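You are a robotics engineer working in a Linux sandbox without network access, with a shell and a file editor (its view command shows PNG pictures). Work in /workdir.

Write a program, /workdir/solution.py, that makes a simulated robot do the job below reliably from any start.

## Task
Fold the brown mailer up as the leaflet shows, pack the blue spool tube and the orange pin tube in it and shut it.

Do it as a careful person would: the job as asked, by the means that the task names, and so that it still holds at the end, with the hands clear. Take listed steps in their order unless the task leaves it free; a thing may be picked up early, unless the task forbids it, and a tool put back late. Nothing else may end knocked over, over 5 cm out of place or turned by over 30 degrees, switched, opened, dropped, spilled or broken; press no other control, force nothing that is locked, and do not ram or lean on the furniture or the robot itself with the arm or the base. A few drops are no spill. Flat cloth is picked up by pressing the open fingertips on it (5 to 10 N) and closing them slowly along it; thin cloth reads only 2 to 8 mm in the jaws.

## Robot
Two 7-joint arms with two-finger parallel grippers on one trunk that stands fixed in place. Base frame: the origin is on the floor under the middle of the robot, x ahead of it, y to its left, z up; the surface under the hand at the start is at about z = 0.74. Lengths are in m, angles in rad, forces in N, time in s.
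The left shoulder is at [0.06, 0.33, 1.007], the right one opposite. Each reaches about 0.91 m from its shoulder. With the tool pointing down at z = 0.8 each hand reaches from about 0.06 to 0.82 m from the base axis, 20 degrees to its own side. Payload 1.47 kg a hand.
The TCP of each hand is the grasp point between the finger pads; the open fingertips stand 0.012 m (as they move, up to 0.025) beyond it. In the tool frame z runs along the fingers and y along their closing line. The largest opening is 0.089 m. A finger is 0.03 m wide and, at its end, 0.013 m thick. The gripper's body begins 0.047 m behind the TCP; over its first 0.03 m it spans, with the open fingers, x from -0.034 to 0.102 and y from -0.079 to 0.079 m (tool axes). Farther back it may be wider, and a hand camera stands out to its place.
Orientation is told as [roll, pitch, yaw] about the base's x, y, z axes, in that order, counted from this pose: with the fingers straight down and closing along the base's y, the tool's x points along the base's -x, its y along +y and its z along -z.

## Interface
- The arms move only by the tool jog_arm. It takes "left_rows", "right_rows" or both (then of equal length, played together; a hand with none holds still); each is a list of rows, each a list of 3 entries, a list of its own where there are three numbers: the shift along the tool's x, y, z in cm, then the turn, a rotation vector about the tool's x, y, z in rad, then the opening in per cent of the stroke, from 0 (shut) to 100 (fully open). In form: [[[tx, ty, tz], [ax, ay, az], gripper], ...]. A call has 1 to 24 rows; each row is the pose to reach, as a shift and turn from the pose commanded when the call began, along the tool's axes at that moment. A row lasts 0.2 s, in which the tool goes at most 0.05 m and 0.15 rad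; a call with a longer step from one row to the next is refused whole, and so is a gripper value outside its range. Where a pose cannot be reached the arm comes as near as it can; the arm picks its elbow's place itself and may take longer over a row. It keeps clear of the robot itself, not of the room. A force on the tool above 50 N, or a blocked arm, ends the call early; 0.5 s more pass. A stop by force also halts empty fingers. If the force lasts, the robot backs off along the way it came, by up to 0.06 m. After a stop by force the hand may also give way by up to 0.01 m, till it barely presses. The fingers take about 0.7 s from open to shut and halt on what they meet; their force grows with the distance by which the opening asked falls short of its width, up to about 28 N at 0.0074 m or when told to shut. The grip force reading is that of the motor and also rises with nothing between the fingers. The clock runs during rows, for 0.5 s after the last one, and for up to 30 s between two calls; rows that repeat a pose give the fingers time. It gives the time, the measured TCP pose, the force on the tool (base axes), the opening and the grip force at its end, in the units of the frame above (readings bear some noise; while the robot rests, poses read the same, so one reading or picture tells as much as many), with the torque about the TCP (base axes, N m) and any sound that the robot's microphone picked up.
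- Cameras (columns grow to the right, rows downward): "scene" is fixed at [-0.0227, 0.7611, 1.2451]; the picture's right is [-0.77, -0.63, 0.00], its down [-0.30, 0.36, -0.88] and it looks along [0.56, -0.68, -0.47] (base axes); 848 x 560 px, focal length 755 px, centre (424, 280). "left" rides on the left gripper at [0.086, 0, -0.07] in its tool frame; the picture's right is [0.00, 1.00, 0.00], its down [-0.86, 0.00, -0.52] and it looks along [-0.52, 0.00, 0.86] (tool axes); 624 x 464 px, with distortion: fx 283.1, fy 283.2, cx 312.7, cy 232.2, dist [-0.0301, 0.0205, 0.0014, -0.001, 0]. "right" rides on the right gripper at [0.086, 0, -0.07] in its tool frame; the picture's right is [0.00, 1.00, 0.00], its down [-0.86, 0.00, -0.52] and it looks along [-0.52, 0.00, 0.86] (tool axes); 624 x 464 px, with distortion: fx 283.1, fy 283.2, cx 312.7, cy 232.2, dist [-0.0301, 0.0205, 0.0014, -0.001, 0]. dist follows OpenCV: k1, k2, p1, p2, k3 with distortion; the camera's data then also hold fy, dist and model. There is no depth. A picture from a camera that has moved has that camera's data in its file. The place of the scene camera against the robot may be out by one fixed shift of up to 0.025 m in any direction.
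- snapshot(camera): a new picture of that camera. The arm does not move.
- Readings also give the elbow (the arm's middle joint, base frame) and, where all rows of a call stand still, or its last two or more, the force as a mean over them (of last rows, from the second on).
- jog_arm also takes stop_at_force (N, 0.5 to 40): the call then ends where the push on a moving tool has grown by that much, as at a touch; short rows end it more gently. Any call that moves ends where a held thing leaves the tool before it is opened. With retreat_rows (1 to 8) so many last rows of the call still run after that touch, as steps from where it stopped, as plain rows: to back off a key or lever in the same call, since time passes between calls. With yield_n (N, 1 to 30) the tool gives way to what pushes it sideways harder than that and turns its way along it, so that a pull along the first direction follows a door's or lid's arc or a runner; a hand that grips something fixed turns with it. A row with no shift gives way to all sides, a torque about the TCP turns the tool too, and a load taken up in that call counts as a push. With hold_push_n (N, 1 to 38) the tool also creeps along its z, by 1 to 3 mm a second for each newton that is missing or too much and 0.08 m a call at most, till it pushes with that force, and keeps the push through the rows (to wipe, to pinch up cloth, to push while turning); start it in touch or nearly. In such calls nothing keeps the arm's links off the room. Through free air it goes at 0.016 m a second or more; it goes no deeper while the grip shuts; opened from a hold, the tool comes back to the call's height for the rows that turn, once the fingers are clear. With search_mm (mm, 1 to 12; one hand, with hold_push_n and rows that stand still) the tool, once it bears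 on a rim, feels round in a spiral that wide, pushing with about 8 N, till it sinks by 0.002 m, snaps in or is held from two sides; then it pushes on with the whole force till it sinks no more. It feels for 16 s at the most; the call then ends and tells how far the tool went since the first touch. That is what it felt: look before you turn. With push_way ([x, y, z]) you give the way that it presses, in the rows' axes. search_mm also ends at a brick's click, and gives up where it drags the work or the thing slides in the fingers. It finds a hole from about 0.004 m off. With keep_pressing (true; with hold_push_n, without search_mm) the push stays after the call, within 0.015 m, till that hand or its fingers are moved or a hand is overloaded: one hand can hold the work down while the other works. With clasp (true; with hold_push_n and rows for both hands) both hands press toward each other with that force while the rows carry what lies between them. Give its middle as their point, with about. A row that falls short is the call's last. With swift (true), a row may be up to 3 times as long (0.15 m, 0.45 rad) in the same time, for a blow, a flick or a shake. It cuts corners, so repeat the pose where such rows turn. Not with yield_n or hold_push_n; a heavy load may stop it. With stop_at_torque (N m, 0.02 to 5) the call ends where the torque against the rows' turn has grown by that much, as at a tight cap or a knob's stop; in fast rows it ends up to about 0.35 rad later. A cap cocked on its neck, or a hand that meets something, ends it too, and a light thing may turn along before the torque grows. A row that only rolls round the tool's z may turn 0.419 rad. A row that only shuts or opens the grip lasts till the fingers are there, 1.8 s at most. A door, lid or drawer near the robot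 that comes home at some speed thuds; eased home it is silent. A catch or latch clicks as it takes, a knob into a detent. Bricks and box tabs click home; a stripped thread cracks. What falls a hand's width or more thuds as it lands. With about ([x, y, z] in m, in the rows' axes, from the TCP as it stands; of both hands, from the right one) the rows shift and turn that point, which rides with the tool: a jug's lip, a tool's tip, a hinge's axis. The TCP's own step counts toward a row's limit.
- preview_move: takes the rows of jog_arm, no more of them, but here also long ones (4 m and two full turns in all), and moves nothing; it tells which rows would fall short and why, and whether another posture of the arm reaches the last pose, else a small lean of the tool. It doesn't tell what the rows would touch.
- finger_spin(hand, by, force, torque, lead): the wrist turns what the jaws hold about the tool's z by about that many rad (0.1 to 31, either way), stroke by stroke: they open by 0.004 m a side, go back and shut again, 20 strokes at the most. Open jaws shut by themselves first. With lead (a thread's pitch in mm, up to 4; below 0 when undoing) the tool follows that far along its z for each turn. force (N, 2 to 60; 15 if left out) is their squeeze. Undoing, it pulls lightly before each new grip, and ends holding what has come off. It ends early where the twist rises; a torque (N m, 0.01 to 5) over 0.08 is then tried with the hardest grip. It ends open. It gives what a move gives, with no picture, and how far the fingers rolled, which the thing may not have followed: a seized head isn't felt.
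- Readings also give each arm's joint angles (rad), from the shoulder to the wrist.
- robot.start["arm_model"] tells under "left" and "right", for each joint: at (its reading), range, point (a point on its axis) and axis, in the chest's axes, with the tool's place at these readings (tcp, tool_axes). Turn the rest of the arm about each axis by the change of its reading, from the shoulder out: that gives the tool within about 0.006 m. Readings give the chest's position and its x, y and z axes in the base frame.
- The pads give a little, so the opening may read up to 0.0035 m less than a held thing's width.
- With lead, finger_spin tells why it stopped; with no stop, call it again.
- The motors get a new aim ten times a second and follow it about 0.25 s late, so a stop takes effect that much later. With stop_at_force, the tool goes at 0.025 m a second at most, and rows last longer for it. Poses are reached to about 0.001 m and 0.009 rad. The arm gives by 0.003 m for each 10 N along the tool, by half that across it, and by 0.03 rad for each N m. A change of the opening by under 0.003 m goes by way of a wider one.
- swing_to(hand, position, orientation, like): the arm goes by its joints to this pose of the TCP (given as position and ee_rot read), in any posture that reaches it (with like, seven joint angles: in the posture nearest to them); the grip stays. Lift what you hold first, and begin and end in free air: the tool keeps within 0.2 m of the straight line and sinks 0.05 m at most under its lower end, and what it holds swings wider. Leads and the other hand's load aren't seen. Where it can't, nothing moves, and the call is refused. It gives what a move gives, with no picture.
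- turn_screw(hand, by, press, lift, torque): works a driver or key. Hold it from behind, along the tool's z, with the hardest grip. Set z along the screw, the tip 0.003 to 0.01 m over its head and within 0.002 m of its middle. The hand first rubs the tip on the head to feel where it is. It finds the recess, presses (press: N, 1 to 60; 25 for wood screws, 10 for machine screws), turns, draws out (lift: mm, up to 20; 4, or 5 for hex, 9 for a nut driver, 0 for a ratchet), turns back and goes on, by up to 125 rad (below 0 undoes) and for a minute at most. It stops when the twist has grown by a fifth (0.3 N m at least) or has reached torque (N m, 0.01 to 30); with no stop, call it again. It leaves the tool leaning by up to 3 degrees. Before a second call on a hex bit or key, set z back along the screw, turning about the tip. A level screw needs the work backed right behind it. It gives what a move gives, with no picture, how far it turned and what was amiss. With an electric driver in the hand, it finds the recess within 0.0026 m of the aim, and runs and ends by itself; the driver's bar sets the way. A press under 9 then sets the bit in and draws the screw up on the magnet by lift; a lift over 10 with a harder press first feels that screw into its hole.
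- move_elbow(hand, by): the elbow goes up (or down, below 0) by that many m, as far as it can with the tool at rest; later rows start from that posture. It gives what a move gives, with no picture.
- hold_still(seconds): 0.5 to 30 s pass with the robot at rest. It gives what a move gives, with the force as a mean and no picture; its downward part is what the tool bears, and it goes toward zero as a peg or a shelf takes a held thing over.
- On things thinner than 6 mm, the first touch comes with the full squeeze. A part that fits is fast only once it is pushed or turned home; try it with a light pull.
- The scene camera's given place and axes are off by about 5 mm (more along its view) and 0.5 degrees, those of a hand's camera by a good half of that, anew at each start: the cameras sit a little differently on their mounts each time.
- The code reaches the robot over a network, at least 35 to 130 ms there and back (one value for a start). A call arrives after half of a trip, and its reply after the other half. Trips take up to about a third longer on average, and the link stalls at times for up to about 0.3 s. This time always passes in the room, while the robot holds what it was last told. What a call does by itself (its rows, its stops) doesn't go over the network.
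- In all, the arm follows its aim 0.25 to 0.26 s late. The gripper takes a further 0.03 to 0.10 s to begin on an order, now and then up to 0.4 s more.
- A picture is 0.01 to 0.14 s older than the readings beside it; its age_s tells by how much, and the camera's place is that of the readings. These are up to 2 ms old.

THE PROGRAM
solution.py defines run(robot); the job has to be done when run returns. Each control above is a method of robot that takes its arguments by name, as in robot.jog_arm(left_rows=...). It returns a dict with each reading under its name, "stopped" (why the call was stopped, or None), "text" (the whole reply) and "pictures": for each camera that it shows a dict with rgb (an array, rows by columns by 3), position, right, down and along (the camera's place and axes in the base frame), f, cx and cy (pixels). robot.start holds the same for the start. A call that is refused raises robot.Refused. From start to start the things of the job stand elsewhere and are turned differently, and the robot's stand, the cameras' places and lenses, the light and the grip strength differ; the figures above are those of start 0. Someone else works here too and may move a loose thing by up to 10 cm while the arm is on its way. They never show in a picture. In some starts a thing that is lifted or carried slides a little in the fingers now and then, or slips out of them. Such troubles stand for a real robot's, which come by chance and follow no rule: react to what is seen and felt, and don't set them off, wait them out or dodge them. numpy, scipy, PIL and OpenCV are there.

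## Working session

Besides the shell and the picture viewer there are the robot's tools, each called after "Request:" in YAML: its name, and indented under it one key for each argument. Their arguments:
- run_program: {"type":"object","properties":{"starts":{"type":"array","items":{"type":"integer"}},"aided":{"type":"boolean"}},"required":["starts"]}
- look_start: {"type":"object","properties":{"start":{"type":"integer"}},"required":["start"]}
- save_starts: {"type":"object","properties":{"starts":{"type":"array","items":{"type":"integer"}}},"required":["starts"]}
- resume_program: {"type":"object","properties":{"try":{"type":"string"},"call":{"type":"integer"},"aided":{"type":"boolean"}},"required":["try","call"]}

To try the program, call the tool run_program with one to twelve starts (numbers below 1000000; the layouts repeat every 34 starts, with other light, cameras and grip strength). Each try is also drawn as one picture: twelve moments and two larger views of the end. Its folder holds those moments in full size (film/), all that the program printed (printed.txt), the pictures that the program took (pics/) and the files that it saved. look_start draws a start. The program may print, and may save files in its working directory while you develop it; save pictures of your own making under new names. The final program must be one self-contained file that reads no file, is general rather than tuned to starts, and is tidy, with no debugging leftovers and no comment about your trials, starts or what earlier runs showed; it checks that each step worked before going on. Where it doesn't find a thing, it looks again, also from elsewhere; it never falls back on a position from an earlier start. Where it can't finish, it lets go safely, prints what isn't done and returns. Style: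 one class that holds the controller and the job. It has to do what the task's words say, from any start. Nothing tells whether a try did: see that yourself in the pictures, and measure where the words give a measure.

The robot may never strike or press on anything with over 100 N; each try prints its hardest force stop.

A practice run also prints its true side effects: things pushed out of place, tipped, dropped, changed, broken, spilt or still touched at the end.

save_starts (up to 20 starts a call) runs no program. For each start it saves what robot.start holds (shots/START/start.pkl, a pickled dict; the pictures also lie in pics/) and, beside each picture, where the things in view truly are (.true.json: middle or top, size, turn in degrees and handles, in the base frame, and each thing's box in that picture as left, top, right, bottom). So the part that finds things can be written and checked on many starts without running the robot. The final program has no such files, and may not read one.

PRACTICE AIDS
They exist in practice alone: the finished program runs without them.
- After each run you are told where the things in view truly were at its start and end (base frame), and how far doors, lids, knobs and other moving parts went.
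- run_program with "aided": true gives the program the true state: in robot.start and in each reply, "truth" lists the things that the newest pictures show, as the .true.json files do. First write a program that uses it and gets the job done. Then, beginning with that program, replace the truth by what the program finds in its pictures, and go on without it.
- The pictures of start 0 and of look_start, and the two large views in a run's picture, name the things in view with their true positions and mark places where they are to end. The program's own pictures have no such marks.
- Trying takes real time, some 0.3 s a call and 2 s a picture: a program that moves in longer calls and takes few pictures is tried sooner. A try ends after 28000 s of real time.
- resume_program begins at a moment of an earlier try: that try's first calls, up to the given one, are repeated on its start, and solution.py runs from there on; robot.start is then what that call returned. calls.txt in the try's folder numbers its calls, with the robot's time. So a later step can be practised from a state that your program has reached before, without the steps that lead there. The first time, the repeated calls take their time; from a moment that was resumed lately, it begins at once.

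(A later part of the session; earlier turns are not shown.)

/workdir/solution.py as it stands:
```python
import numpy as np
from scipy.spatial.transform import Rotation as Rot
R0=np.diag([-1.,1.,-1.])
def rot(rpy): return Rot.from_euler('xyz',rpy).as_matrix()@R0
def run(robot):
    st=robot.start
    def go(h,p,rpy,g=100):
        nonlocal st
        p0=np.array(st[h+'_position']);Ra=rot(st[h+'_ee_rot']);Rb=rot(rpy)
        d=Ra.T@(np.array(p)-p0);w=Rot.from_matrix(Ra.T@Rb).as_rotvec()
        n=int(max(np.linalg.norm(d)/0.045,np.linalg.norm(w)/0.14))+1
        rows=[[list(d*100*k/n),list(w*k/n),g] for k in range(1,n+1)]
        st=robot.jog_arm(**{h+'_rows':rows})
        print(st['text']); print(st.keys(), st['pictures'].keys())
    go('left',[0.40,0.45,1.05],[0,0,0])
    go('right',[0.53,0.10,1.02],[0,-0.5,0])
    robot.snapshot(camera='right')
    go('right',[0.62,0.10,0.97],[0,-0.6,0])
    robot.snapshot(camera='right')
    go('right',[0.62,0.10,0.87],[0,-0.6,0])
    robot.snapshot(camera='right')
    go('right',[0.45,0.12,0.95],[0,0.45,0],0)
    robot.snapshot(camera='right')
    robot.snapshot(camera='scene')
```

View /workdir/view/m.png

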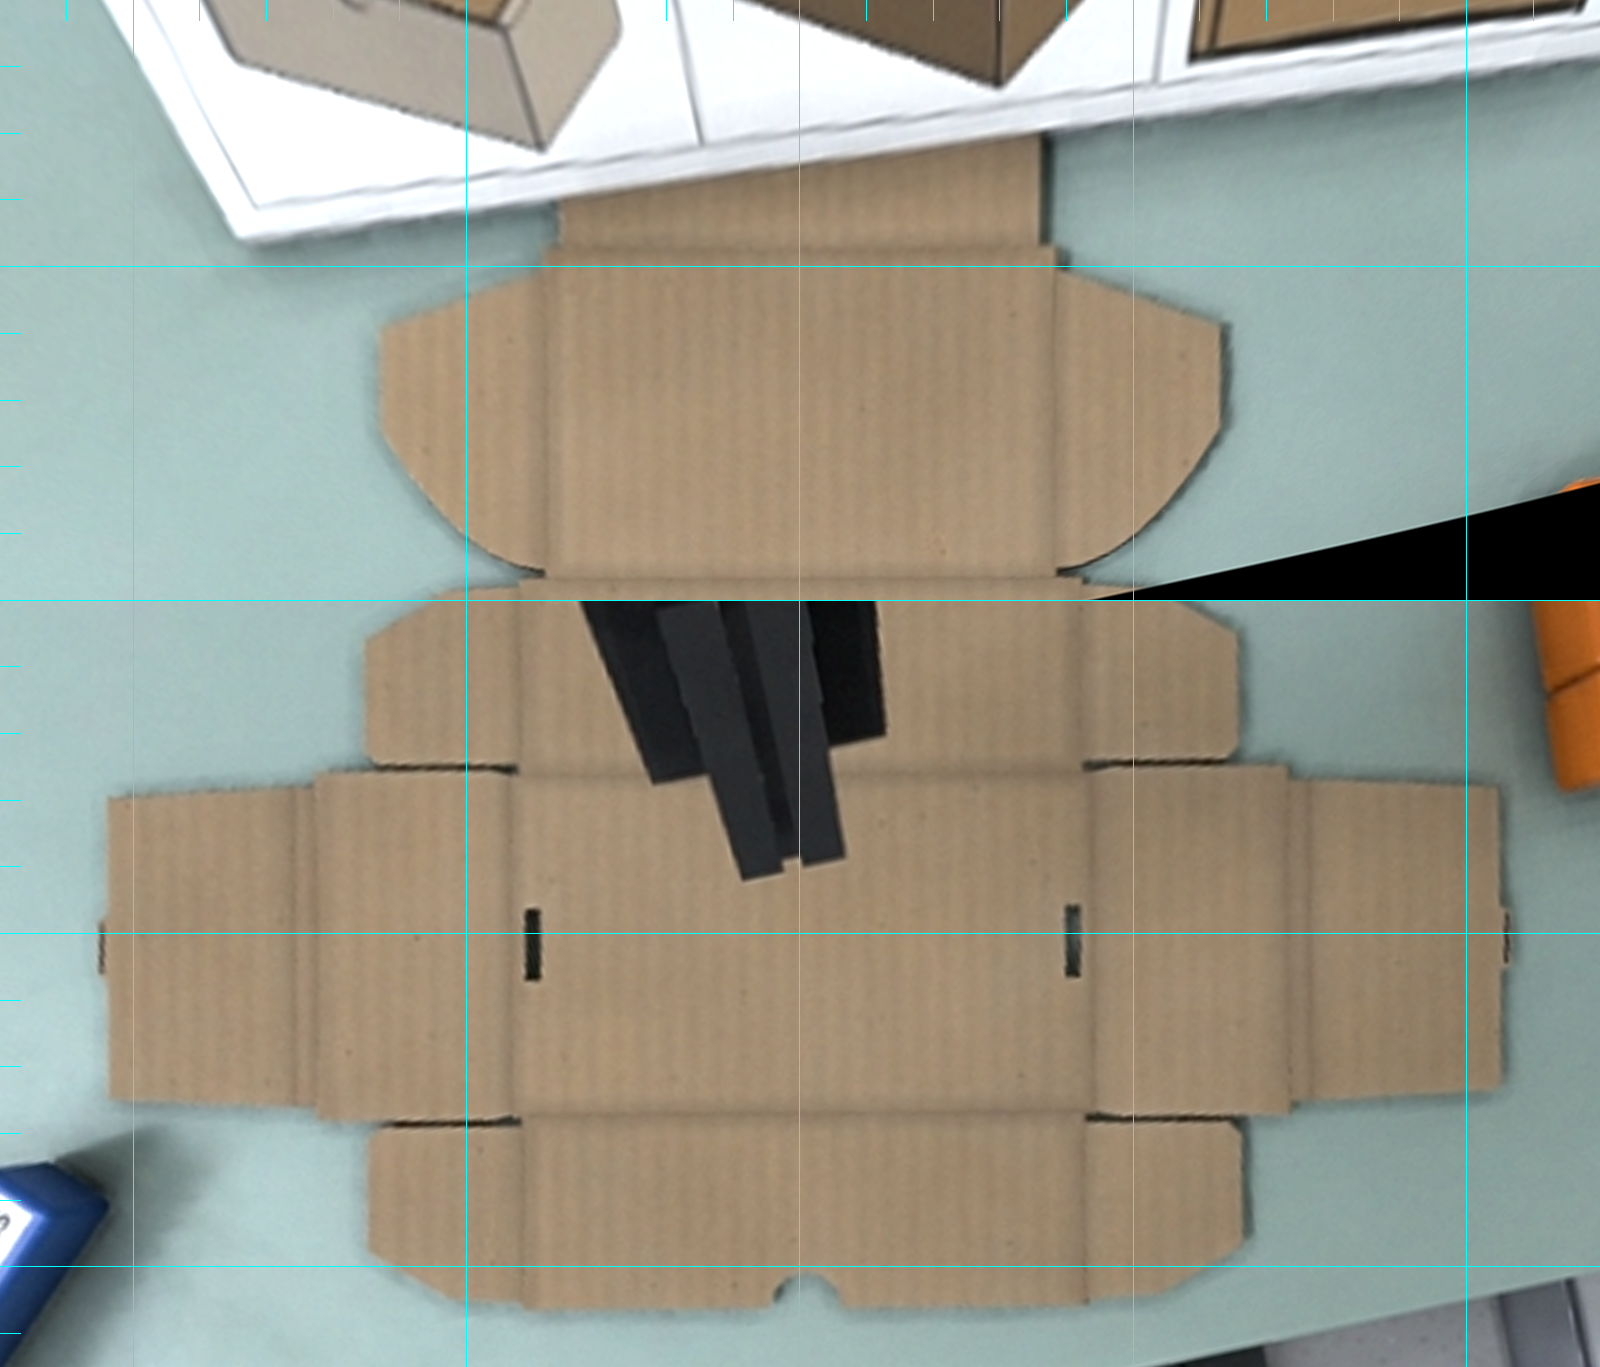

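```bash
cd /workdir
cat > core0.py <<'E'
import numpy as np
from scipy.spatial.transform import Rotation as Rot
R0=np.diag([-1.,1.,-1.])
def rv(v): return Rot.from_rotvec(np.asarray(v,float)).as_matrix()
def Rx(d): return rv([np.radians(d),0,0])
def Ry(d): return rv([0,np.radians(d),0])
def Rz(d): return rv([0,0,np.radians(d)])
def V(*a): return np.array(a,float)
def tipz(g):
    c=(g/100*0.0888/2-0.00894)/0.055
    return 0.012+0.055*(np.sqrt(1-c*c)-0.7643)
H=('left','right')
class C:
    def __init__(s,robot):
        s.r=robot;s.st=robot.start;s.cmd={};s.g={}
        for h in H:
            s.cmd[h]=s.meas(h);s.g[h]=100*min(1,s.st[h+'_finger_gap']/0.0888)
            if s.g[h]<2:s.g[h]=0
        s.T={};s.truth(s.st)
        s.o=V(0,0,0);s.M=np.eye(3)
    def truth(s,st):
        new={}
        t=st.get('truth') or []
        if isinstance(t,dict):t=t.get('things',[])
        for x in t:new[x['name'].replace('brown mailer ','')]=x
        s.T.update(new);return new
    def frame(s):
        m=s.T['brown mailer'];s.o=V(m['centre'][0],m['centre'][1],0.74);s.M=Rz(m['yaw'])
    def snap(s,cam='scene',tag=''):
        r=s.r.snapshot(camera=cam);n=s.truth(r)
        ab=lambda k:''.join(w[0] for w in k.split())
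        m=n.get('brown mailer',{})
        print('SNAP',tag,cam,m.get('centre'),m.get('yaw'),m.get('tilt'),' '.join(f"{ab(k)}={x['now']}" for k,x in sorted(n.items()) if 'now' in x and abs(x['now'])>1.0))
        return r
    def meas(s,h):
        return V(*s.st[h+'_position']),Rot.from_euler('xyz',s.st[h+'_ee_rot']).as_matrix()@R0
    def P(s,tip,R,g=0,off=(0,0,0)):
        """pose from a tip point (mm, mailer frame) and tool rotation in the mailer frame"""
        Rw=s.M@R
        return s.o+s.M@(V(*tip)/1000)-Rw@(V(*off)/1000+V(0,0,tipz(g))),Rw,g
    def tip(s,h):
        p,R=s.meas(h);g=100*s.st[h+'_finger_gap']/0.0888
        return s.M.T@(p+R[:,2]*tipz(g)-s.o)*1000
    def F(s,h): return s.M.T@V(*s.st[h+'_wrist_force'])
    def show(s,tag=''):
        print(tag,'t',s.st['t'],' | '.join(f"{h[0]} {np.round(s.tip(h),1)} F{np.round(s.F(h),1)} gap{s.st[h+'_finger_gap']*1000:.1f}" for h in H),s.st['stopped'] or '',s.st.get('sound') or '')
    def go(s,left=None,right=None,v=0.04,w=0.13,hold=0,**kw):
        ways={h:(x if isinstance(x,list) else [x]) for h,x in (('left',left),('right',right)) if x is not None}
        n=max(len(x) for x in ways.values())
        rows={h:[] for h in ways};last={h:(*s.cmd[h],s.g[h]) for h in ways}
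        for i in range(n):
            nxt={h:x[min(i,len(x)-1)] for h,x in ways.items()}
            dw={h:Rot.from_matrix(last[h][1].T@nxt[h][1]).as_rotvec() for h in ways}
            k=int(max(max(np.linalg.norm(nxt[h][0]-last[h][0])/v,np.linalg.norm(dw[h])/w) for h in ways))+1
            for h in ways:
                for j in range(1,k+1):
                    u=j/k;rows[h].append((last[h][0]*(1-u)+nxt[h][0]*u,last[h][1]@rv(dw[h]*u),last[h][2]*(1-u)+nxt[h][2]*u))
            last=nxt
        for h in ways: rows[h]+=[rows[h][-1]]*hold
        N=len(rows[h])
        for a in range(0,N,24):
            arg={}
            for h in ways:
                p,R=s.cmd[h]
                arg[h+'_rows']=[[(R.T@(q-p)*100).tolist(),Rot.from_matrix(R.T@Q).as_rotvec().tolist(),float(g)] for q,Q,g in rows[h][a:a+24]]
            s.st=s.r.jog_arm(**arg,**kw)
            for h in ways:
                q,Q,g=rows[h][a:a+24][-1];s.cmd[h]=(q,Q);s.g[h]=g
            extra=[l for l in s.st['text'].split('\n') if not l.startswith(('t:','left_','right_','chest','left joints','right joints'))]
            if extra: print('   >>',extra)
            if s.st['stopped']:
                for h in ways:s.cmd[h]=s.meas(h)
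                return s.st['stopped']
        return None
def tool(az,tilt,spin):
    """fingers point down, leaning so that the hand's body lies toward azimuth az; camera toward azimuth spin (before the lean)"""
    a=np.radians(az)
    return rv(V(-np.sin(a),np.cos(a),0)*np.radians(tilt))@Rz(spin-180)@R0
E
cat > e1.py <<'E'
def run(robot):
    s=C(robot);s.frame()
    RL=tool(180,25,-90);RR=tool(0,0,-90)
    s.go(s.P((-20,0,120),RL),s.P((260,28,120),RR),hold=2);s.show('above')
    s.snap('right');s.snap();s.frame()
    s.go(s.P((-20,0,15),RL),s.P((260,28,10),RR),hold=2);s.show('near')
    s.go(right=s.P((260,28,-5),RR),v=0.002,stop_at_force=2);s.show('touch');print(s.st['text'])
    s.go(right=s.P(s.tip('right'),RR),hold=4);s.show('still')
    for z in (3,2,1,0,-1,-2,0.7):
        s.go(right=s.P((260,28,z),RR),hold=4);s.show(f'z{z}')
    for z in (8,6,4,2):
        s.go(left=s.P((-20,0,z),RL),hold=4);s.show(f'L z{z}')
    for x in (230,224,222,221,220,219,218):
        s.go(right=s.P((x,28,0.7),RR),hold=4);s.show(f'x{x}')
        if s.F('right')[0]>4:break
    s.snap('right');s.snap()
    L=x-88.3
    for a in (3,6,10,15,20,30,40,50):
        t=np.radians(a);Lc=L-6.5
        s.go(right=s.P((88.3+Lc*np.cos(t)+6.5,28,0.7+Lc*np.sin(t)),RR),hold=4,v=0.005);s.show(f'a{a}')
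        if a in (10,30,50):s.snap()
    s.go(right=s.P((260,28,120),RR),hold=4);s.show('off')
    s.snap()
E
cat core0.py e1.py > solution.py
```

```text
(no output)
```

Request:
run_program:
  starts: [14]
  aided: true

```text
start 14: the program ran to its end; ended at 55 s after 39 calls; force stops 0; side effects: sample box is still touched; picture: runs/004_start14/film.png
truly, at the start (base frame, m): brown mailer middle [0.492, -0.027, 0.742], turned -88.0 degrees; blue spool tube middle [0.482, 0.264, 0.753], turned 66.0 degrees; brown mailer inside top [0.496, -0.027, 0.744], turned -88.0 degrees; orange pin tube middle [0.416, -0.441, 0.753], turned 117.0 degrees; brown mailer left inner wall middle [0.485, 0.155, 0.742], turned to 0.1 degrees (shut 90.0, open 0.0); brown mailer left wall top middle [0.487, 0.123, 0.742], turned to 0.1 degrees (shut 90.0, open 0.0); brown mailer left front ear middle [0.409, 0.077, 0.742], turned to 1.2 degrees (shut 90.0, open 0.0); brown mailer left outer wall middle [0.488, 0.09, 0.742], turned to 0.8 degrees (shut 90.0, open 0.0); brown mailer left back ear middle [0.568, 0.083, 0.742], turned to 0.6 degrees (shut 90.0, open 0.0); brown mailer front wall middle [0.412, -0.031, 0.742], turned to -0.0 degrees (shut 90.0, open 0.0); brown mailer left lid wing middle [0.649, 0.077, 0.742], turned to 0.6 degrees (shut 90.0, open 0.0); brown mailer back wall middle [0.574, -0.024, 0.742], turned to -0.0 degrees (shut 90.0, open 0.0); brown mailer right front ear middle [0.417, -0.138, 0.743], turned to -0.0 degrees (shut 90.0, open 0.0); brown mailer right inner wall middle [0.5, -0.21, 0.744], turned to -0.0 degrees (shut 90.0, open 0.0); brown mailer right wall top middle [0.498, -0.178, 0.743], turned to -0.1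 degrees (shut 90.0, open 0.0); brown mailer right outer wall middle [0.497, -0.145, 0.743], turned to -0.4 degrees (shut 90.0, open 0.0)
truly, at the end (base frame, m): brown mailer middle [0.494, -0.028, 0.742], turned -87.0 degrees; blue spool tube middle [0.482, 0.264, 0.753], turned 66.0 degrees; brown mailer inside top [0.498, -0.028, 0.744], turned -87.0 degrees; orange pin tube middle [0.416, -0.441, 0.753], turned 117.0 degrees; brown mailer front wall middle [0.413, -0.032, 0.742], turned to 0.0 degrees (shut 90.0, open 0.0); brown mailer back wall middle [0.575, -0.024, 0.742], turned to 0.0 degrees (shut 90.0, open 0.0); brown mailer left outer wall middle [0.488, 0.09, 0.742], turned to 0.8 degrees (shut 90.0, open 0.0); brown mailer left back ear middle [0.568, 0.083, 0.741], turned to 0.6 degrees (shut 90.0, open 0.0); brown mailer left front ear middle [0.409, 0.076, 0.742], turned to 1.1 degrees (shut 90.0, open 0.0); brown mailer left wall top middle [0.487, 0.123, 0.742], turned to 0.1 degrees (shut 90.0, open 0.0); brown mailer right outer wall middle [0.499, -0.146, 0.743], turned to -1.2 degrees (shut 90.0, open 0.0); brown mailer left inner wall middle [0.485, 0.155, 0.742], turned to 0.1 degrees (shut 90.0, open 0.0); brown mailer right back ear middle [0.578, -0.131, 0.743], turned to -0.0 degrees (shut 90.0, open 0.0); brown mailer right front ear middle [0.419, -0.139, 0.743], turned to -0.0 degrees (shut 90.0, open 0.0); brown mailer right inner wall middle [0.502, -0.21, 0.742], turned to -0.0 degrees (shut 90.0, open 0.0); brown mailer lid middle [0.654, -0.02, 0.742], turned to -0.0 degrees (shut 90.0, open 0.0)
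truly, parts that move: brown mailer left inner wall turns from 90 (shut) to 0 (open) degrees: 0.1 at the start, 0.1 to 0.1 on the way, 0.1 at the end; brown mailer left wall top turns from 90 (shut) to 0 (open) degrees: 0.1 at the start, 0.1 to 0.1 on the way, 0.1 at the end; brown mailer left front ear turns from 90 (shut) to 0 (open) degrees: 1.2 at the start, 1.1 to 1.2 on the way, 1.1 at the end; brown mailer left outer wall turns from 90 (shut) to 0 (open) degrees: 0.8 at the start, 0.8 to 0.8 on the way, 0.8 at the end; brown mailer left back ear turns from 90 (shut) to 0 (open) degrees: 0.6 at the start, 0.6 to 0.6 on the way, 0.6 at the end; brown mailer front wall turns from 90 (shut) to 0 (open) degrees: -0 at the start, -0 to -0 on the way, 0 at the end; brown mailer left lid wing turns from 90 (shut) to 0 (open) degrees: 0.6 at the start, 0.6 to 0.6 on the way, 0.6 at the end; brown mailer back wall turns from 90 (shut) to 0 (open) degrees: -0 at the start, -0 to -0 on the way, 0 at the end
 -0.3  0.2] gap0.1 | r [260.5  27.6   1.2] F[-0.2  0.   0.4] gap0.0  
L z6 t 21.8 l [-18.3   0.5   6.8] F[ 0.2 -0.4  2.3] gap0.1 | r [260.5  27.6   1.2] F[ 0.8 -0.2  0.5] gap0.0  
L z4 t 23.3 l [-18.3   0.6   6.5] F[ 1.2 -0.   3.6] gap0.1 | r [260.5  27.5   1.3] F[-0.  -0.5  0. ] gap0.0  
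L z2 t 24.9 l [-18.5   0.9   6. ] F[-0.7 -1.   8.1] gap0.1 | r [260.5  27.5   1.3] F[1.1 0.4 0.7] gap0.0  
x230 t 26.4 l [-18.4   1.1   6. ] F[-0.7 -1.2  7.9] gap0.1 | r [231.2  27.2   1.3] F[ 0.4 -0.  -0.6] gap0.0  
x224 t 28.0 l [-18.4   1.2   6. ] F[-1.4 -0.3  8.1] gap0.1 | r [225.2  27.4   1.3] F[-0.1 -0.7 -0.1] gap0.0  
x222 t 29.6 l [-18.3   1.2   6. ] F[-1.  -0.6  7.3] gap0.1 | r [2.23e+02 2.79e+01 2.00e-01] F[-0.4  0.5  0.4] gap0.0  
x221 t 31.4 l [-18.3   1.3   6. ] F[-0.7 -1.4  8.1] gap0.1 | r [221.9  27.7   1.3] F[-0.5  0.1  0.9] gap0.0  
x220 t 33.0 l [-18.3   1.3   6. ] F[-1.3 -0.9  7.9] gap0.1 | r [221.5  27.7   1.3] F[ 1.9 -0.1  2.4] gap0.0  
x219 t 34.5 l [-18.3   1.3   6. ] F[ 0.3 -0.5  8. ] gap0.1 | r [221.2  27.6   2. ] F[ 2.6 -0.5  2.7] gap0.0  
x218 t 36.1 l [-18.3   1.3   6. ] F[-2.  -1.3  8. ] gap0.1 | r [220.3  27.8   2. ] F[1.4 0.5 2.8] gap0.0  
SNAP  right [0.493, -0.028, 0.742] -88.0 1 lfe=1.2 row=-1.3
SNAP  scene [0.493, -0.028, 0.742] -88.0 1 lfe=1.2 row=-1.3
a3 t 38.0 l [-18.3   1.4   6. ] F[-0.9 -0.2  7.6] gap0.1 | r [218.5  27.8   7.2] F[ 0.3 -1.   0.5] gap0.0  
a6 t 39.7 l [-18.2   1.4   6. ] F[-0.9 -1.1  7.8] gap0.1 | r [218.   27.6  13.6] F[-0.5 -0.4 -1. ] gap0.0  
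a10 t 41.5 l [-18.1   1.4   6. ] F[-0.8 -0.3  7.8] gap0.1 | r [216.7  27.9  22. ] F[-0.5 -0.7 -0.1] gap0.0  
SNAP  scene [0.493, -0.028, 0.742] -87.0 1 lfe=1.1 row=-1.2
a15 t 43.5 l [-18.1   1.4   6. ] F[-0.2 -1.   7.9] gap0.1 | r [214.5  27.7  32.7] F[ 0.7 -0.  -0.9] gap0.0  
a20 t 45.5 l [-18.1   1.5   6. ] F[0.3 0.3 8.1] gap0.1 | r [210.7  27.6  43.2] F[ 0.2 -0.2 -0.3] gap0.0  
a30 t 47.9 l [-18.1   1.5   6. ] F[ 0.8 -0.6  6.5] gap0.1 | r [202.3  27.3  62.4] F[-0.1  0.3 -0.3] gap0.0  
SNAP  scene [0.494, -0.028, 0.742] -87.0 1 lfe=1.1 row=-1.2
a40 t 50.3 l [-18.1   1.6   6. ] F[0.5 0.2 8.1] gap0.1 | r [190.2  27.3  79.7] F[0.1 0.1 0.3] gap0.0  
a50 t 52.6 l [-18.1   1.7   6.1] F[ 1.3 -0.6  8. ] gap0.1 | r [174.7  26.7  94.9] F[-0.3  0.2 -0.2] gap0.0  
SNAP  scene [0.494, -0.028, 0.742] -87.0 1 lfe=1.1 row=-1.2
off t 54.7 l [-18.1   1.7   6.1] F[0.5 1.1 8.4] gap0.1 | r [261.1  26.2 120.9] F[-0.6 -0.8 -1.2] gap0.0  
SNAP  scene [0.494, -0.028, 0.742] -87.0 1 lfe=1.1 row=-1.2
```

```bash
cd /workdir; head -50 runs/004_start14/printed.txt | cut -c1-220 | grep -v -E "^(left_|right_j|right_e|chest)"; ls runs/004_start14/pics/*.png; cat > mont.py <<'E'
import sys,cv2,numpy as np
# mont.py cols scale [crop x0,y0,x1,y1|-] files...
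cols=int(sys.argv[1]);sc=float(sys.argv[2]);crop=sys.argv[3];fs=sys.argv[4:]
ims=[]
for f in fs:
    a=cv2.imread(f)
    if crop!='-' and a.shape[1]>700:
        x0,y0,x1,y1=map(int,crop.split(','));a=a[y0:y1,x0:x1]
    a=cv2.resize(a,None,fx=sc,fy=sc,interpolation=cv2.INTER_CUBIC if sc>1 else cv2.INTER_AREA)
    a=(255*(a/255.)**0.7).astype('u1')
    cv2.putText(a,f.split('/')[-1][:-4],(3,14),0,0.5,(0,255,255),1);ims.append(a)
h=max(a.shape[0] for a in ims);w=max(a.shape[1] for a in ims)
out=np.zeros((h*((len(ims)+cols-1)//cols),w*cols,3),'u1')
for i,a in enumerate(ims): out[i//cols*h:i//cols*h+a.shape[0],i%cols*w:i%cols*w+a.shape[1]]=a
cv2.imwrite('/workdir/view/m.png',out)
E
python3 mont.py 2 1 - $(ls runs/004_start14/pics/*.png | tail -6 | head -2)
```

```text
above t 2.4 l [-20.9   0.2 119.4] F[-0.3  0.4  0.4] gap0.1 | r [260.5  28.2 120.1] F[0.3 0.5 1.3] gap0.0  
SNAP  right [0.492, -0.027, 0.742] -88.0 1 lfe=1.2
SNAP  scene [0.492, -0.027, 0.742] -88.0 1 lfe=1.2
near t 4.1 l [-18.5   0.3  14.6] F[-0.1  0.4 -0.5] gap0.1 | r [260.4  26.8  10.1] F[-0.1 -0.1  0.7] gap0.0  
   >> ["stopped in row 7 (right hand): the force on the tool changed by as much as was asked; the commanded pose now lies on the row's line, as far along as the tool got"]
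touch t 6.2 l [-18.6   0.2  14.8] F[ 0.3 -0.2  0. ] gap0.1 | r [2.596e+02 2.860e+01 1.000e-01] F[ 0.2 -0.3  0.6] gap0.0 stopped in row 7 (right hand): the force on the tool changed by as much as was asked; the commanded 
t: 6.2
right_position: [0.5297, -0.2855, 0.7643]
right_wrist_force: [-0.3, -0.2, 0.6]
right_wrist_torque: [-0.02, -0.02, -0.01]
right_finger_gap: 0.0
right_grip_force: 20.9
right joints allow a turn about the tool's z of: [5.934, -0.698]
stopped in row 7 (right hand): the force on the tool changed by as much as was asked; the commanded pose now lies on the row's line, as far along as the tool got
still t 7.7 l [-18.6   0.2  14.8] F[-0.4  0.2  0.3] gap0.1 | r [2.596e+02 2.860e+01 1.000e-01] F[-1.3  0.  -0.9] gap0.0  
z3 t 9.3 l [-18.6   0.2  14.8] F[ 0.4 -0.6  0.1] gap0.1 | r [260.6  27.6   2.7] F[-0.7  0.5  0.6] gap0.0  
z2 t 10.8 l [-18.6   0.2  14.8] F[-0.3 -0.9 -0.6] gap0.1 | r [260.4  27.5   1.8] F[-1.2  0.2  0.4] gap0.0  
z1 t 12.4 l [-18.6   0.2  14.8] F[ 0.9 -0.8  0.8] gap0.1 | r [260.6  27.5   0.9] F[ 0.2 -0.1  0.6] gap0.0  
z0 t 14.0 l [-18.6   0.2  14.8] F[-0.7 -0.2 -0.3] gap0.1 | r [2.606e+02 2.760e+01 2.000e-01] F[ 0.9 -0.2  0.9] gap0.0  
z-1 t 15.5 l [-18.6   0.1  14.8] F[ 0.2 -0.1  0.8] gap0.1 | r [2.606e+02 2.760e+01 2.000e-01] F[ 0.4 -1.2  4.2] gap0.0  
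z-2 t 17.1 l [-18.6   0.1  14.9] F[ 0.2 -0.4 -0.2] gap0.1 | r [2.606e+02 2.760e+01 1.000e-01] F[ 0.3 -2.   4.7] gap0.0  
z0.7 t 18.7 l [-18.6   0.2  14.8] F[ 0.3  0.3 -0.5] gap0.1 | r [260.5  27.6   1.3] F[-0.6 -0.2 -0.5] gap0.0  
L z8 t 20.2 l [-18.7   0.6   8. ] F[-0.2 -0.3  0.2] gap0.1 | r [260.5  27.6   1.2] F[-0.2  0.   0.4] gap0.0  
L z6 t 21.8 l [-18.3   0.5   6.8] F[ 0.2 -0.4  2.3] gap0.1 | r [260.5  27.6   1.2] F[ 0.8 -0.2  0.5] gap0.0  
L z4 t 23.3 l [-18.3   0.6   6.5] F[ 1.2 -0.   3.6] gap0.1 | r [260.5  27.5   1.3] F[-0.  -0.5  0. ] gap0.0  
L z2 t 24.9 l [-18.5   0.9   6. ] F[-0.7 -1.   8.1] gap0.1 | r [260.5  27.5   1.3] F[1.1 0.4 0.7] gap0.0  
x230 t 26.4 l [-18.4   1.1   6. ] F[-0.7 -1.2  7.9] gap0.1 | r [231.2  27.2   1.3] F[ 0.4 -0.  -0.6] gap0.0  
x224 t 28.0 l [-18.4   1.2   6. ] F[-1.4 -0.3  8.1] gap0.1 | r [225.2  27.4   1.3] F[-0.1 -0.7 -0.1] gap0.0  
x222 t 29.6 l [-18.3   1.2   6. ] F[-1.  -0.6  7.3] gap0.1 | r [2.23e+02 2.79e+01 2.00e-01] F[-0.4  0.5  0.4] gap0.0  
x221 t 31.4 l [-18.3   1.3   6. ] F[-0.7 -1.4  8.1] gap0.1 | r [221.9  27.7   1.3] F[-0.5  0.1  0.9] gap0.0  
x220 t 33.0 l [-18.3   1.3   6. ] F[-1.3 -0.9  7.9] gap0.1 | r [221.5  27.7   1.3] F[ 1.9 -0.1  2.4] gap0.0  
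x219 t 34.5 l [-18.3   1.3   6. ] F[ 0.3 -0.5  8. ] gap0.1 | r [221.2  27.6   2. ] F[ 2.6 -0.5  2.7] gap0.0  
x218 t 36.1 l [-18.3   1.3   6. ] F[-2.  -1.3  8. ] gap0.1 | r [220.3  27.8   2. ] F[1.4 0.5 2.8] gap0.0  
SNAP  right [0.493, -0.028, 0.742] -88.0 1 lfe=1.2 row=-1.3
SNAP  scene [0.493, -0.028, 0.742] -88.0 1 lfe=1.2 row=-1.3
a3 t 38.0 l [-18.3   1.4   6. ] F[-0.9 -0.2  7.6] gap0.1 | r [218.5  27.8   7.2] F[ 0.3 -1.   0.5] gap0.0  
a6 t 39.7 l [-18.2   1.4   6. ] F[-0.9 -1.1  7.8] gap0.1 | r [218.   27.6  13.6] F[-0.5 -0.4 -1. ] gap0.0  
runs/004_start14/pics/000_left.png
runs/004_start14/pics/000_right.png
runs/004_start14/pics/000_scene.png
runs/004_start14/pics/002_right.png
runs/004_start14/pics/003_scene.png
runs/004_start14/pics/030_right.png
runs/004_start14/pics/031_scene.png
runs/004_start14/pics/036_scene.png
runs/004_start14/pics/041_scene.png
runs/004_start14/pics/044_scene.png
runs/004_start14/pics/046_scene.png
```

View /workdir/view/m.png

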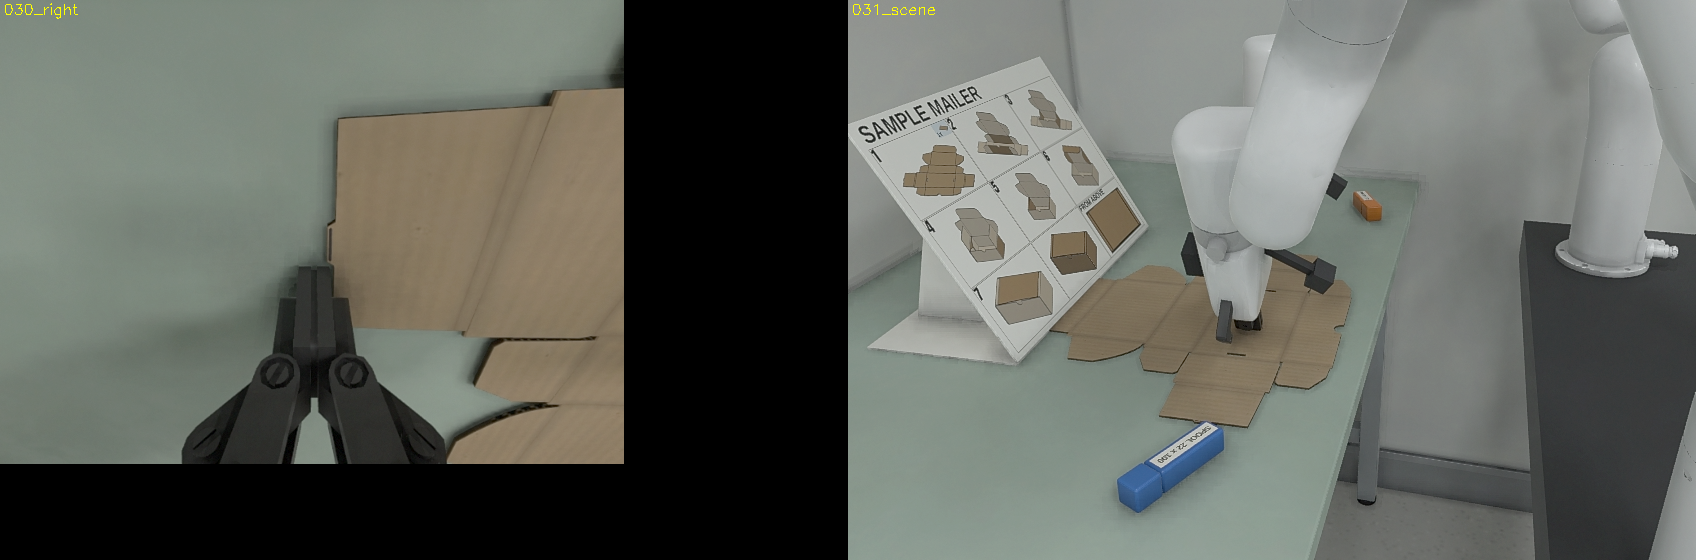

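```bash
cd /workdir; python3 - <<'E'
s=open('core0.py').read()
s=s.replace("H=('left','right')","H=('left','right')\nnp.set_printoptions(suppress=True,linewidth=200)\n_f=open('log.txt','w')\ndef print(*a):\n    _f.write(' '.join(str(x) for x in a)+'\\n');_f.flush()")
s=s.replace("s.st['stopped'] or ''","(s.st['stopped'] or '')[:30]").replace("print('   >>',extra)","print('   >>',[e[:170] for e in extra])")
open('core0.py','w').write(s)
E
cat > e2.py <<'E'
def run(robot):
    s=C(robot);s.frame()
    RL=tool(180,25,-90);RR=tool(0,0,-90)
    s.go(s.P((-20,0,120),RL),s.P((260,28,120),RR),hold=2)
    s.snap();s.frame()
    s.go(s.P((-20,0,15),RL),s.P((260,28,50),RR),hold=2)
    s.go(left=s.P((-20,0,0),RL),v=0.005,hold=3);s.show('hold')
    # variants: name, R, g, offset of the contact edge in the tool frame
    var=[('narrow',tool(0,0,0),0,(-15,0,0),0),
         ('pad',tool(0,6,-90),100,(0,44.4,0),0.7),
         ('outer25',tool(0,25,-90),0,(0,-6.5,0),5.5),
         ('narrow5',tool(0,3,0),0,(-15,0,0),1.6)]
    for name,R,g,off,dz in var:
        d=R@V(*off)
        if name=='pad' and d[0]<0: off=tuple(-V(*off))
        if name=='outer25' and d[0]>0: off=tuple(-V(*off))
        if name=='outer25': dz=1.0;R=tool(0,5,-90)
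        s.snap();s.frame()
        y=-28 if name=='pad' else 28
        s.go(right=s.P((225,y,40),R,g,off),hold=3)
        s.go(right=s.P((225,y,6),R,g,off),hold=2)
        s.go(right=s.P((225,y,dz),R,g,off),hold=3);s.show(name+' down')
        for x in (216,214,213,212,211,210,209):
            s.go(right=s.P((x,y,dz),R,g,off),hold=5,v=0.005);s.show(f'x{x}')
            if s.F('right')[0]>3.5:break
        L=x-88.3
        for a in (3,8,15):
            t=np.radians(a)
            s.go(right=s.P((88.3+L*np.cos(t),y,dz+L*np.sin(t)),R,g,off),hold=5,v=0.005);s.show(f'a{a}')
        s.snap('right',name)
        s.go(right=s.P((250,y,40),R,g,off),hold=2)
        s.snap('right',name+' off')
E
cat core0.py e2.py > solution.py
```

```text
(no output)
```

Request:
run_program:
  starts: [25]
  aided: true

```text
start 25: the program ran to its end; ended at 112 s after 72 calls; force stops 0; side effects: none; picture: runs/005_start25/film.png
truly, at the start (base frame, m): brown mailer middle [0.514, -0.014, 0.741], turned -81.0 degrees; blue spool tube middle [0.513, 0.349, 0.753], turned -176.0 degrees; brown mailer inside top [0.518, -0.013, 0.743], turned -81.0 degrees; orange pin tube middle [0.488, -0.274, 0.753], turned 28.0 degrees; brown mailer left inner wall middle [0.485, 0.166, 0.741], turned to -0.0 degrees (shut 90.0, open 0.0); brown mailer left wall top middle [0.49, 0.135, 0.741], turned to -0.0 degrees (shut 90.0, open 0.0); brown mailer left back ear middle [0.576, 0.105, 0.741], turned to 0.0 degrees (shut 90.0, open 0.0); brown mailer left outer wall middle [0.495, 0.102, 0.741], turned to -0.0 degrees (shut 90.0, open 0.0); brown mailer left lid wing middle [0.657, 0.109, 0.741], turned to 0.0 degrees (shut 90.0, open 0.0); brown mailer right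 front ear middle [0.453, -0.133, 0.741], turned to -0.0 degrees (shut 90.0, open 0.0); brown mailer right wall top middle [0.539, -0.163, 0.741], turned to -0.0 degrees (shut 90.0, open 0.0); brown mailer right outer wall middle [0.534, -0.131, 0.741], turned to -0.0 degrees (shut 90.0, open 0.0); brown mailer right inner wall middle [0.544, -0.195, 0.741], turned to -0.0 degrees (shut 90.0, open 0.0); brown mailer front wall middle [0.435, -0.027, 0.741], turned to 0.0 degrees (shut 90.0, open 0.0); brown mailer left front ear middle [0.419, 0.079, 0.741], turned to -0.0 degrees (shut 90.0, open 0.0); brown mailer back wall middle [0.595, -0.001, 0.741], turned to -0.0 degrees (shut 90.0, open 0.0)
truly, at the end (base frame, m): brown mailer middle [0.515, -0.015, 0.741], turned -81.0 degrees; blue spool tube middle [0.513, 0.349, 0.753], turned -176.0 degrees; brown mailer inside top [0.519, -0.015, 0.743], turned -81.0 degrees; orange pin tube middle [0.488, -0.274, 0.753], turned 28.0 degrees; brown mailer front wall middle [0.436, -0.029, 0.742], turned to 0.1 degrees (shut 90.0, open 0.0); brown mailer back wall middle [0.595, -0.002, 0.741], turned to -0.0 degrees (shut 90.0, open 0.0); brown mailer left outer wall middle [0.496, 0.101, 0.742], turned to 0.0 degrees (shut 90.0, open 0.0); brown mailer right inner wall middle [0.545, -0.196, 0.742], turned to 0.0 degrees (shut 90.0, open 0.0); brown mailer left front ear middle [0.419, 0.078, 0.742], turned to 0.0 degrees (shut 90.0, open 0.0); brown mailer left back ear middle [0.576, 0.104, 0.742], turned to 0.0 degrees (shut 90.0, open 0.0); brown mailer right wall top middle [0.54, -0.164, 0.742], turned to -0.0 degrees (shut 90.0, open 0.0); brown mailer left wall top middle [0.49, 0.133, 0.742], turned to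 -0.0 degrees (shut 90.0, open 0.0); brown mailer right outer wall middle [0.534, -0.132, 0.742], turned to 0.0 degrees (shut 90.0, open 0.0); brown mailer right back ear middle [0.611, -0.108, 0.741], turned to 0.0 degrees (shut 90.0, open 0.0); brown mailer left inner wall middle [0.485, 0.165, 0.742], turned to 0.0 degrees (shut 90.0, open 0.0); brown mailer right front ear middle [0.454, -0.134, 0.742], turned to -0.0 degrees (shut 90.0, open 0.0)
truly, parts that move: brown mailer left inner wall turns from 90 (shut) to 0 (open) degrees: -0 at the start, -0 to -0 on the way, 0 at the end; brown mailer left wall top turns from 90 (shut) to 0 (open) degrees: -0 at the start, -0 to -0 on the way, -0 at the end; brown mailer left back ear turns from 90 (shut) to 0 (open) degrees: 0 at the start, 0 to 0 on the way, 0 at the end; brown mailer left outer wall turns from 90 (shut) to 0 (open) degrees: -0 at the start, -0 to -0 on the way, 0 at the end; brown mailer left lid wing turns from 90 (shut) to 0 (open) degrees: 0 at the start, 0 to 0 on the way, 0 at the end; brown mailer right front ear turns from 90 (shut) to 0 (open) degrees: -0 at the start, -0 to -0 on the way, -0 at the end; brown mailer right wall top turns from 90 (shut) to 0 (open) degrees: -0 at the start, -0 to -0 on the way, -0 at the end; brown mailer right outer wall turns from 90 (shut) to 0 (open) degrees: -0 at the start, -0 to -0 on the way, 0 at the end
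```

```bash
cd /workdir; d=$(ls -d runs/* | tail -1); ls $d; sed -E 's/l \[[^|]*\|//' $d/log.txt
```

```text
calls.txt
film
film.png
log.txt
pics
printed.txt
solution.py
SNAP  scene [0.514, -0.014, 0.741] -81.0 0 
hold t 6.2  r [259.5  27.   50.5] F[ 0.3 -0.2  0.9] gap0.0  
SNAP  scene [0.515, -0.015, 0.741] -81.0 0 
   >> ['right hand out of reach, approached as far as the arm can: row 7 (row 7: joint 7 at its end (1 is at the shoulder); short by 0.002 m and 0.157 rad)', 'the right upper arm leant on something, up to 40 N', 'stops so far: 1', 'stopped in row 8 (right hand): the arm was blocked; the commanded pose is now the measured one']
   >> ['right hand out of reach, approached as far as the arm can: row 1 (row 1: joint 7 at its end (1 is at the shoulder); short by 0.006 m and 0.122 rad)', 'the right upper arm leant on something, up to 36 N', 'hardest press of base, trunk or arm so far: 34 N', 'stops so far: 2', 'stopped in row 2 (right hand): the arm was blocked (upper arm on something outside); the commanded pose is now the measured one']
   >> ['right hand out of reach, approached as far as the arm can: row 1 (row 1: joint 7 at its end (1 is at the shoulder); short by 0.005 m and 0.105 rad)', 'the right upper arm leant on something, up to 21 N', 'hardest press of base, trunk or arm so far: 34 N', 'stops so far: 3', 'stopped in row 2 (right hand): the arm was blocked (upper arm on something outside); the commanded pose is now the measured one']
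narrow down t 11.0  r [240.   28.5  42.2] F[0.3 1.  0.1] gap0.0 stopped in row 2 (right hand): 
   >> ['right hand out of reach, approached as far as the arm can: row 1 (row 1: joint 7 at its end (1 is at the shoulder); short by 0.005 m and 0.087 rad)', 'the right upper arm leant on something, up to 9 N', 'hardest press of base, trunk or arm so far: 34 N', 'stops so far: 3']
x216 t 11.8  r [240.   28.5  42.1] F[-0.9 -0.4  0.1] gap0.0  
   >> ['the right upper arm leant on something, up to 9 N', 'hardest press of base, trunk or arm so far: 34 N', 'stops so far: 3']
x214 t 13.6  r [240.   28.5  42.1] F[-0.6 -0.2  0.4] gap0.0  
   >> ['the right upper arm leant on something, up to 12 N', 'hardest press of base, trunk or arm so far: 34 N', 'stops so far: 3']
x213 t 15.5  r [242.1  29.1  41. ] F[-0.4 -0.5 -0.2] gap0.0  
   >> ['hardest press of base, trunk or arm so far: 34 N', 'stops so far: 3']
x212 t 18.0  r [237.9  29.8  42.8] F[-0.1  1.   0.1] gap0.0  
   >> ['hardest press of base, trunk or arm so far: 34 N', 'stops so far: 3']
x211 t 20.0  r [236.7  30.7  42.8] F[-0.3  0.2  0. ] gap0.0  
   >> ['hardest press of base, trunk or arm so far: 34 N', 'stops so far: 3']
x210 t 21.9  r [236.5  31.5  42.9] F[ 0.1  0.1 -0.9] gap0.0  
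   >> ['hardest press of base, trunk or arm so far: 34 N', 'stops so far: 3']
x209 t 23.8  r [235.4  32.2  42.8] F[-0.6 -0.2  0.7] gap0.0  
   >> ['hardest press of base, trunk or arm so far: 34 N', 'stops so far: 3']
a3 t 26.0  r [235.2  32.9  49.3] F[ 0.7 -0.1  1. ] gap0.0  
   >> ['hardest press of base, trunk or arm so far: 34 N', 'stops so far: 3']
a8 t 28.9  r [236.3  33.   58.6] F[ 0.3  0.8 -0.1] gap0.0  
   >> ['hardest press of base, trunk or arm so far: 34 N', 'stops so far: 3']
a15 t 31.1  r [234.7  34.7  73.2] F[-0.1  0.5  0.1] gap0.0  
SNAP narrow right [0.515, -0.015, 0.741] -81.0 0 
   >> ['right hand out of reach, approached as far as the arm can: row 1 (row 1: joint 7 at its end (1 is at the shoulder); short by 0.011 m and 0.0 rad)', 'the right upper arm leant on something, up to 20 N', 'hardest press of base, trunk or arm so far: 34 N', 'stops so far: 3']
SNAP narrow off right [0.515, -0.015, 0.741] -81.0 0 
SNAP  scene [0.515, -0.015, 0.741] -81.0 0 
   >> ['the right upper arm leant on something, up to 11 N', 'hardest press of base, trunk or arm so far: 34 N', 'stops so far: 3']
   >> ['hardest press of base, trunk or arm so far: 34 N', 'stops so far: 3']
   >> ['hardest press of base, trunk or arm so far: 34 N', 'stops so far: 3']
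pad down t 38.5  r [146.2  54.1  39.4] F[ 0.3  0.5 -0.7] gap88.5  
   >> ['hardest press of base, trunk or arm so far: 34 N', 'stops so far: 3']
x216 t 40.5  r [140.5  60.7  39.5] F[ 0.   0.2 -0.7] gap88.5  
   >> ['hardest press of base, trunk or arm so far: 34 N', 'stops so far: 3']
x214 t 42.3  r [139.2  62.3  39.4] F[-0.1  1.1  0.2] gap88.5  
   >> ['hardest press of base, trunk or arm so far: 34 N', 'stops so far: 3']
x213 t 44.1  r [138.9  63.2  39.5] F[-0.2  1.1  0. ] gap88.5  
   >> ['hardest press of base, trunk or arm so far: 34 N', 'stops so far: 3']
x212 t 45.9  r [137.6  64.   39.6] F[-0.5 -0.2 -0.3] gap88.5  
   >> ['hardest press of base, trunk or arm so far: 34 N', 'stops so far: 3']
x211 t 47.7  r [137.2  64.9  38.4] F[ 0.8 -0.   0.9] gap88.5  
   >> ['hardest press of base, trunk or arm so far: 34 N', 'stops so far: 3']
x210 t 49.5  r [136.2  65.7  38.5] F[0.6 0.2 0.2] gap88.5  
   >> ['hardest press of base, trunk or arm so far: 34 N', 'stops so far: 3']
x209 t 51.2  r [135.9  66.6  38.4] F[ 0.3 -0.4 -0.1] gap88.5  
   >> ['hardest press of base, trunk or arm so far: 34 N', 'stops so far: 3']
a3 t 53.2  r [135.8  66.5  44.8] F[ 0.3  0.4 -0.6] gap88.5  
   >> ['hardest press of base, trunk or arm so far: 34 N', 'stops so far: 3']
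a8 t 55.4  r [135.2  67.7  55.7] F[ 0.1 -0.9  0.6] gap88.5  
   >> ['hardest press of base, trunk or arm so far: 34 N', 'stops so far: 3']
a15 t 57.6  r [133.7  69.6  70.1] F[0.6 0.  0.7] gap88.5  
SNAP pad right [0.515, -0.015, 0.741] -81.0 0 
   >> ['hardest press of base, trunk or arm so far: 34 N', 'stops so far: 3']
SNAP pad off right [0.515, -0.015, 0.741] -81.0 0 
SNAP  scene [0.515, -0.015, 0.741] -81.0 0 
   >> ['hardest press of base, trunk or arm so far: 34 N', 'stops so far: 3']
   >> ['hardest press of base, trunk or arm so far: 34 N', 'stops so far: 3']
   >> ['hardest press of base, trunk or arm so far: 34 N', 'stops so far: 3']
outer25 down t 63.4  r [221.1  50.9  35. ] F[ 0.3 -0.   0.5] gap0.0  
   >> ['hardest press of base, trunk or arm so far: 34 N', 'stops so far: 3']
x216 t 65.4  r [215.7  58.4  34.7] F[-0.7 -0.6 -0.5] gap0.0  
   >> ['hardest press of base, trunk or arm so far: 34 N', 'stops so far: 3']
x214 t 67.2  r [214.5  59.9  35. ] F[-0.4 -0.4 -0.2] gap0.0  
   >> ['hardest press of base, trunk or arm so far: 34 N', 'stops so far: 3']
x213 t 69.0  r [214.1  61.   34.9] F[-0.4  0.6 -0.2] gap0.0  
   >> ['hardest press of base, trunk or arm so far: 34 N', 'stops so far: 3']
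x212 t 70.8  r [214.   60.9  34.9] F[ 0.1 -0.2 -0.5] gap0.0  
   >> ['hardest press of base, trunk or arm so far: 34 N', 'stops so far: 3']
x211 t 72.6  r [212.9  61.7  34.7] F[ 0.2 -0.6  0.4] gap0.0  
   >> ['hardest press of base, trunk or arm so far: 34 N', 'stops so far: 3']
x210 t 74.3  r [212.6  62.7  34.7] F[ 0.6 -0.5  0. ] gap0.0  
   >> ['hardest press of base, trunk or arm so far: 34 N', 'stops so far: 3']
x209 t 76.1  r [211.3  63.5  34.8] F[-0.1  0.8  0.4] gap0.0  
   >> ['hardest press of base, trunk or arm so far: 34 N', 'stops so far: 3']
a3 t 78.1  r [211.1  64.1  40.9] F[-0.2 -0.3 -0.3] gap0.0  
   >> ['hardest press of base, trunk or arm so far: 34 N', 'stops so far: 3']
a8 t 80.3  r [211.   65.1  51. ] F[ 0.5  0.7 -0.3] gap0.0  
   >> ['hardest press of base, trunk or arm so far: 34 N', 'stops so far: 3']
a15 t 82.5  r [208.8  66.6  65.4] F[-0.1  0.4  0.5] gap0.0  
SNAP outer25 right [0.515, -0.015, 0.741] -81.0 0 
   >> ['the right upper arm leant on something, up to 29 N', 'hardest press of base, trunk or arm so far: 34 N', 'stops so far: 4', 'stopped in row 3 (right hand): the arm was blocked (upper arm on something outside); the commanded pose is now the measured one']
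SNAP outer25 off right [0.515, -0.015, 0.741] -81.0 0 
SNAP  scene [0.515, -0.015, 0.741] -81.0 0 
   >> ['right hand out of reach, approached as far as the arm can: row 13 (row 13: joint 7 at its end (1 is at the shoulder); short by 0.002 m and 0.122 rad)', 'the right upper arm leant on something, up to 56 N', 'hardest press of base, trunk or arm so far: 56 N', 'stops so far: 5', 'stopped in row 13 (right hand): the arm was blocked (upper arm on something outside); the commanded pose is now the measured one']
   >> ['right hand out of reach, approached as far as the arm can: row 2 (row 2: joint 7 at its end (1 is at the shoulder); short by 0.008 m and 0.122 rad)', 'hardest press of base, trunk or arm so far: 56 N', 'stops so far: 5']
   >> ['hardest press of base, trunk or arm so far: 56 N', 'stops so far: 5']
narrow5 down t 91.0  r [212.8  34.6  42. ] F[-0.2 -0.8 -0.5] gap0.0  
   >> ['hardest press of base, trunk or arm so far: 56 N', 'stops so far: 5']
x216 t 93.0  r [206.7  41.9  42.1] F[ 0.9 -0.3  0.6] gap0.0  
   >> ['hardest press of base, trunk or arm so far: 56 N', 'stops so far: 5']
x214 t 94.8  r [205.3  43.7  42.1] F[-0.3 -0.1  1. ] gap0.0  
   >> ['hardest press of base, trunk or arm so far: 56 N', 'stops so far: 5']
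x213 t 96.6  r [204.9  44.6  43.1] F[-1.  -0.  -0.3] gap0.0  
   >> ['hardest press of base, trunk or arm so far: 56 N', 'stops so far: 5']
x212 t 98.4  r [204.3  45.3  42.7] F[-0.1  0.8 -0.3] gap0.0  
   >> ['hardest press of base, trunk or arm so far: 56 N', 'stops so far: 5']
x211 t 100.2  r [203.   46.   42.7] F[ 0.1 -0.3 -0.3] gap0.0  
   >> ['hardest press of base, trunk or arm so far: 56 N', 'stops so far: 5']
x210 t 101.9  r [203.   46.   42.6] F[ 0.1 -0.  -0.5] gap0.0  
   >> ['hardest press of base, trunk or arm so far: 56 N', 'stops so far: 5']
x209 t 103.7  r [202.   47.2  42.7] F[ 0.2 -0.3 -0.1] gap0.0  
   >> ['hardest press of base, trunk or arm so far: 56 N', 'stops so far: 5']
a3 t 105.7  r [201.7  46.9  48.2] F[-0.4 -0.5 -0.4] gap0.0  
   >> ['hardest press of base, trunk or arm so far: 56 N', 'stops so far: 5']
a8 t 107.9  r [202.   48.6  59.3] F[-0.6 -0.4 -0.1] gap0.0  
   >> ['hardest press of base, trunk or arm so far: 56 N', 'stops so far: 5']
a15 t 110.1  r [200.8  50.9  73.9] F[-0.4 -0.   0.3] gap0.0  
SNAP narrow5 right [0.515, -0.015, 0.741] -81.0 0 
   >> ['the right upper arm leant on something, up to 23 N', 'hardest press of base, trunk or arm so far: 56 N', 'stops so far: 6', 'stopped in row 3 (right hand): the arm was blocked (upper arm on something outside); the commanded pose is now the measured one']
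SNAP narrow5 off right [0.515, -0.015, 0.741] -81.0 0 
```

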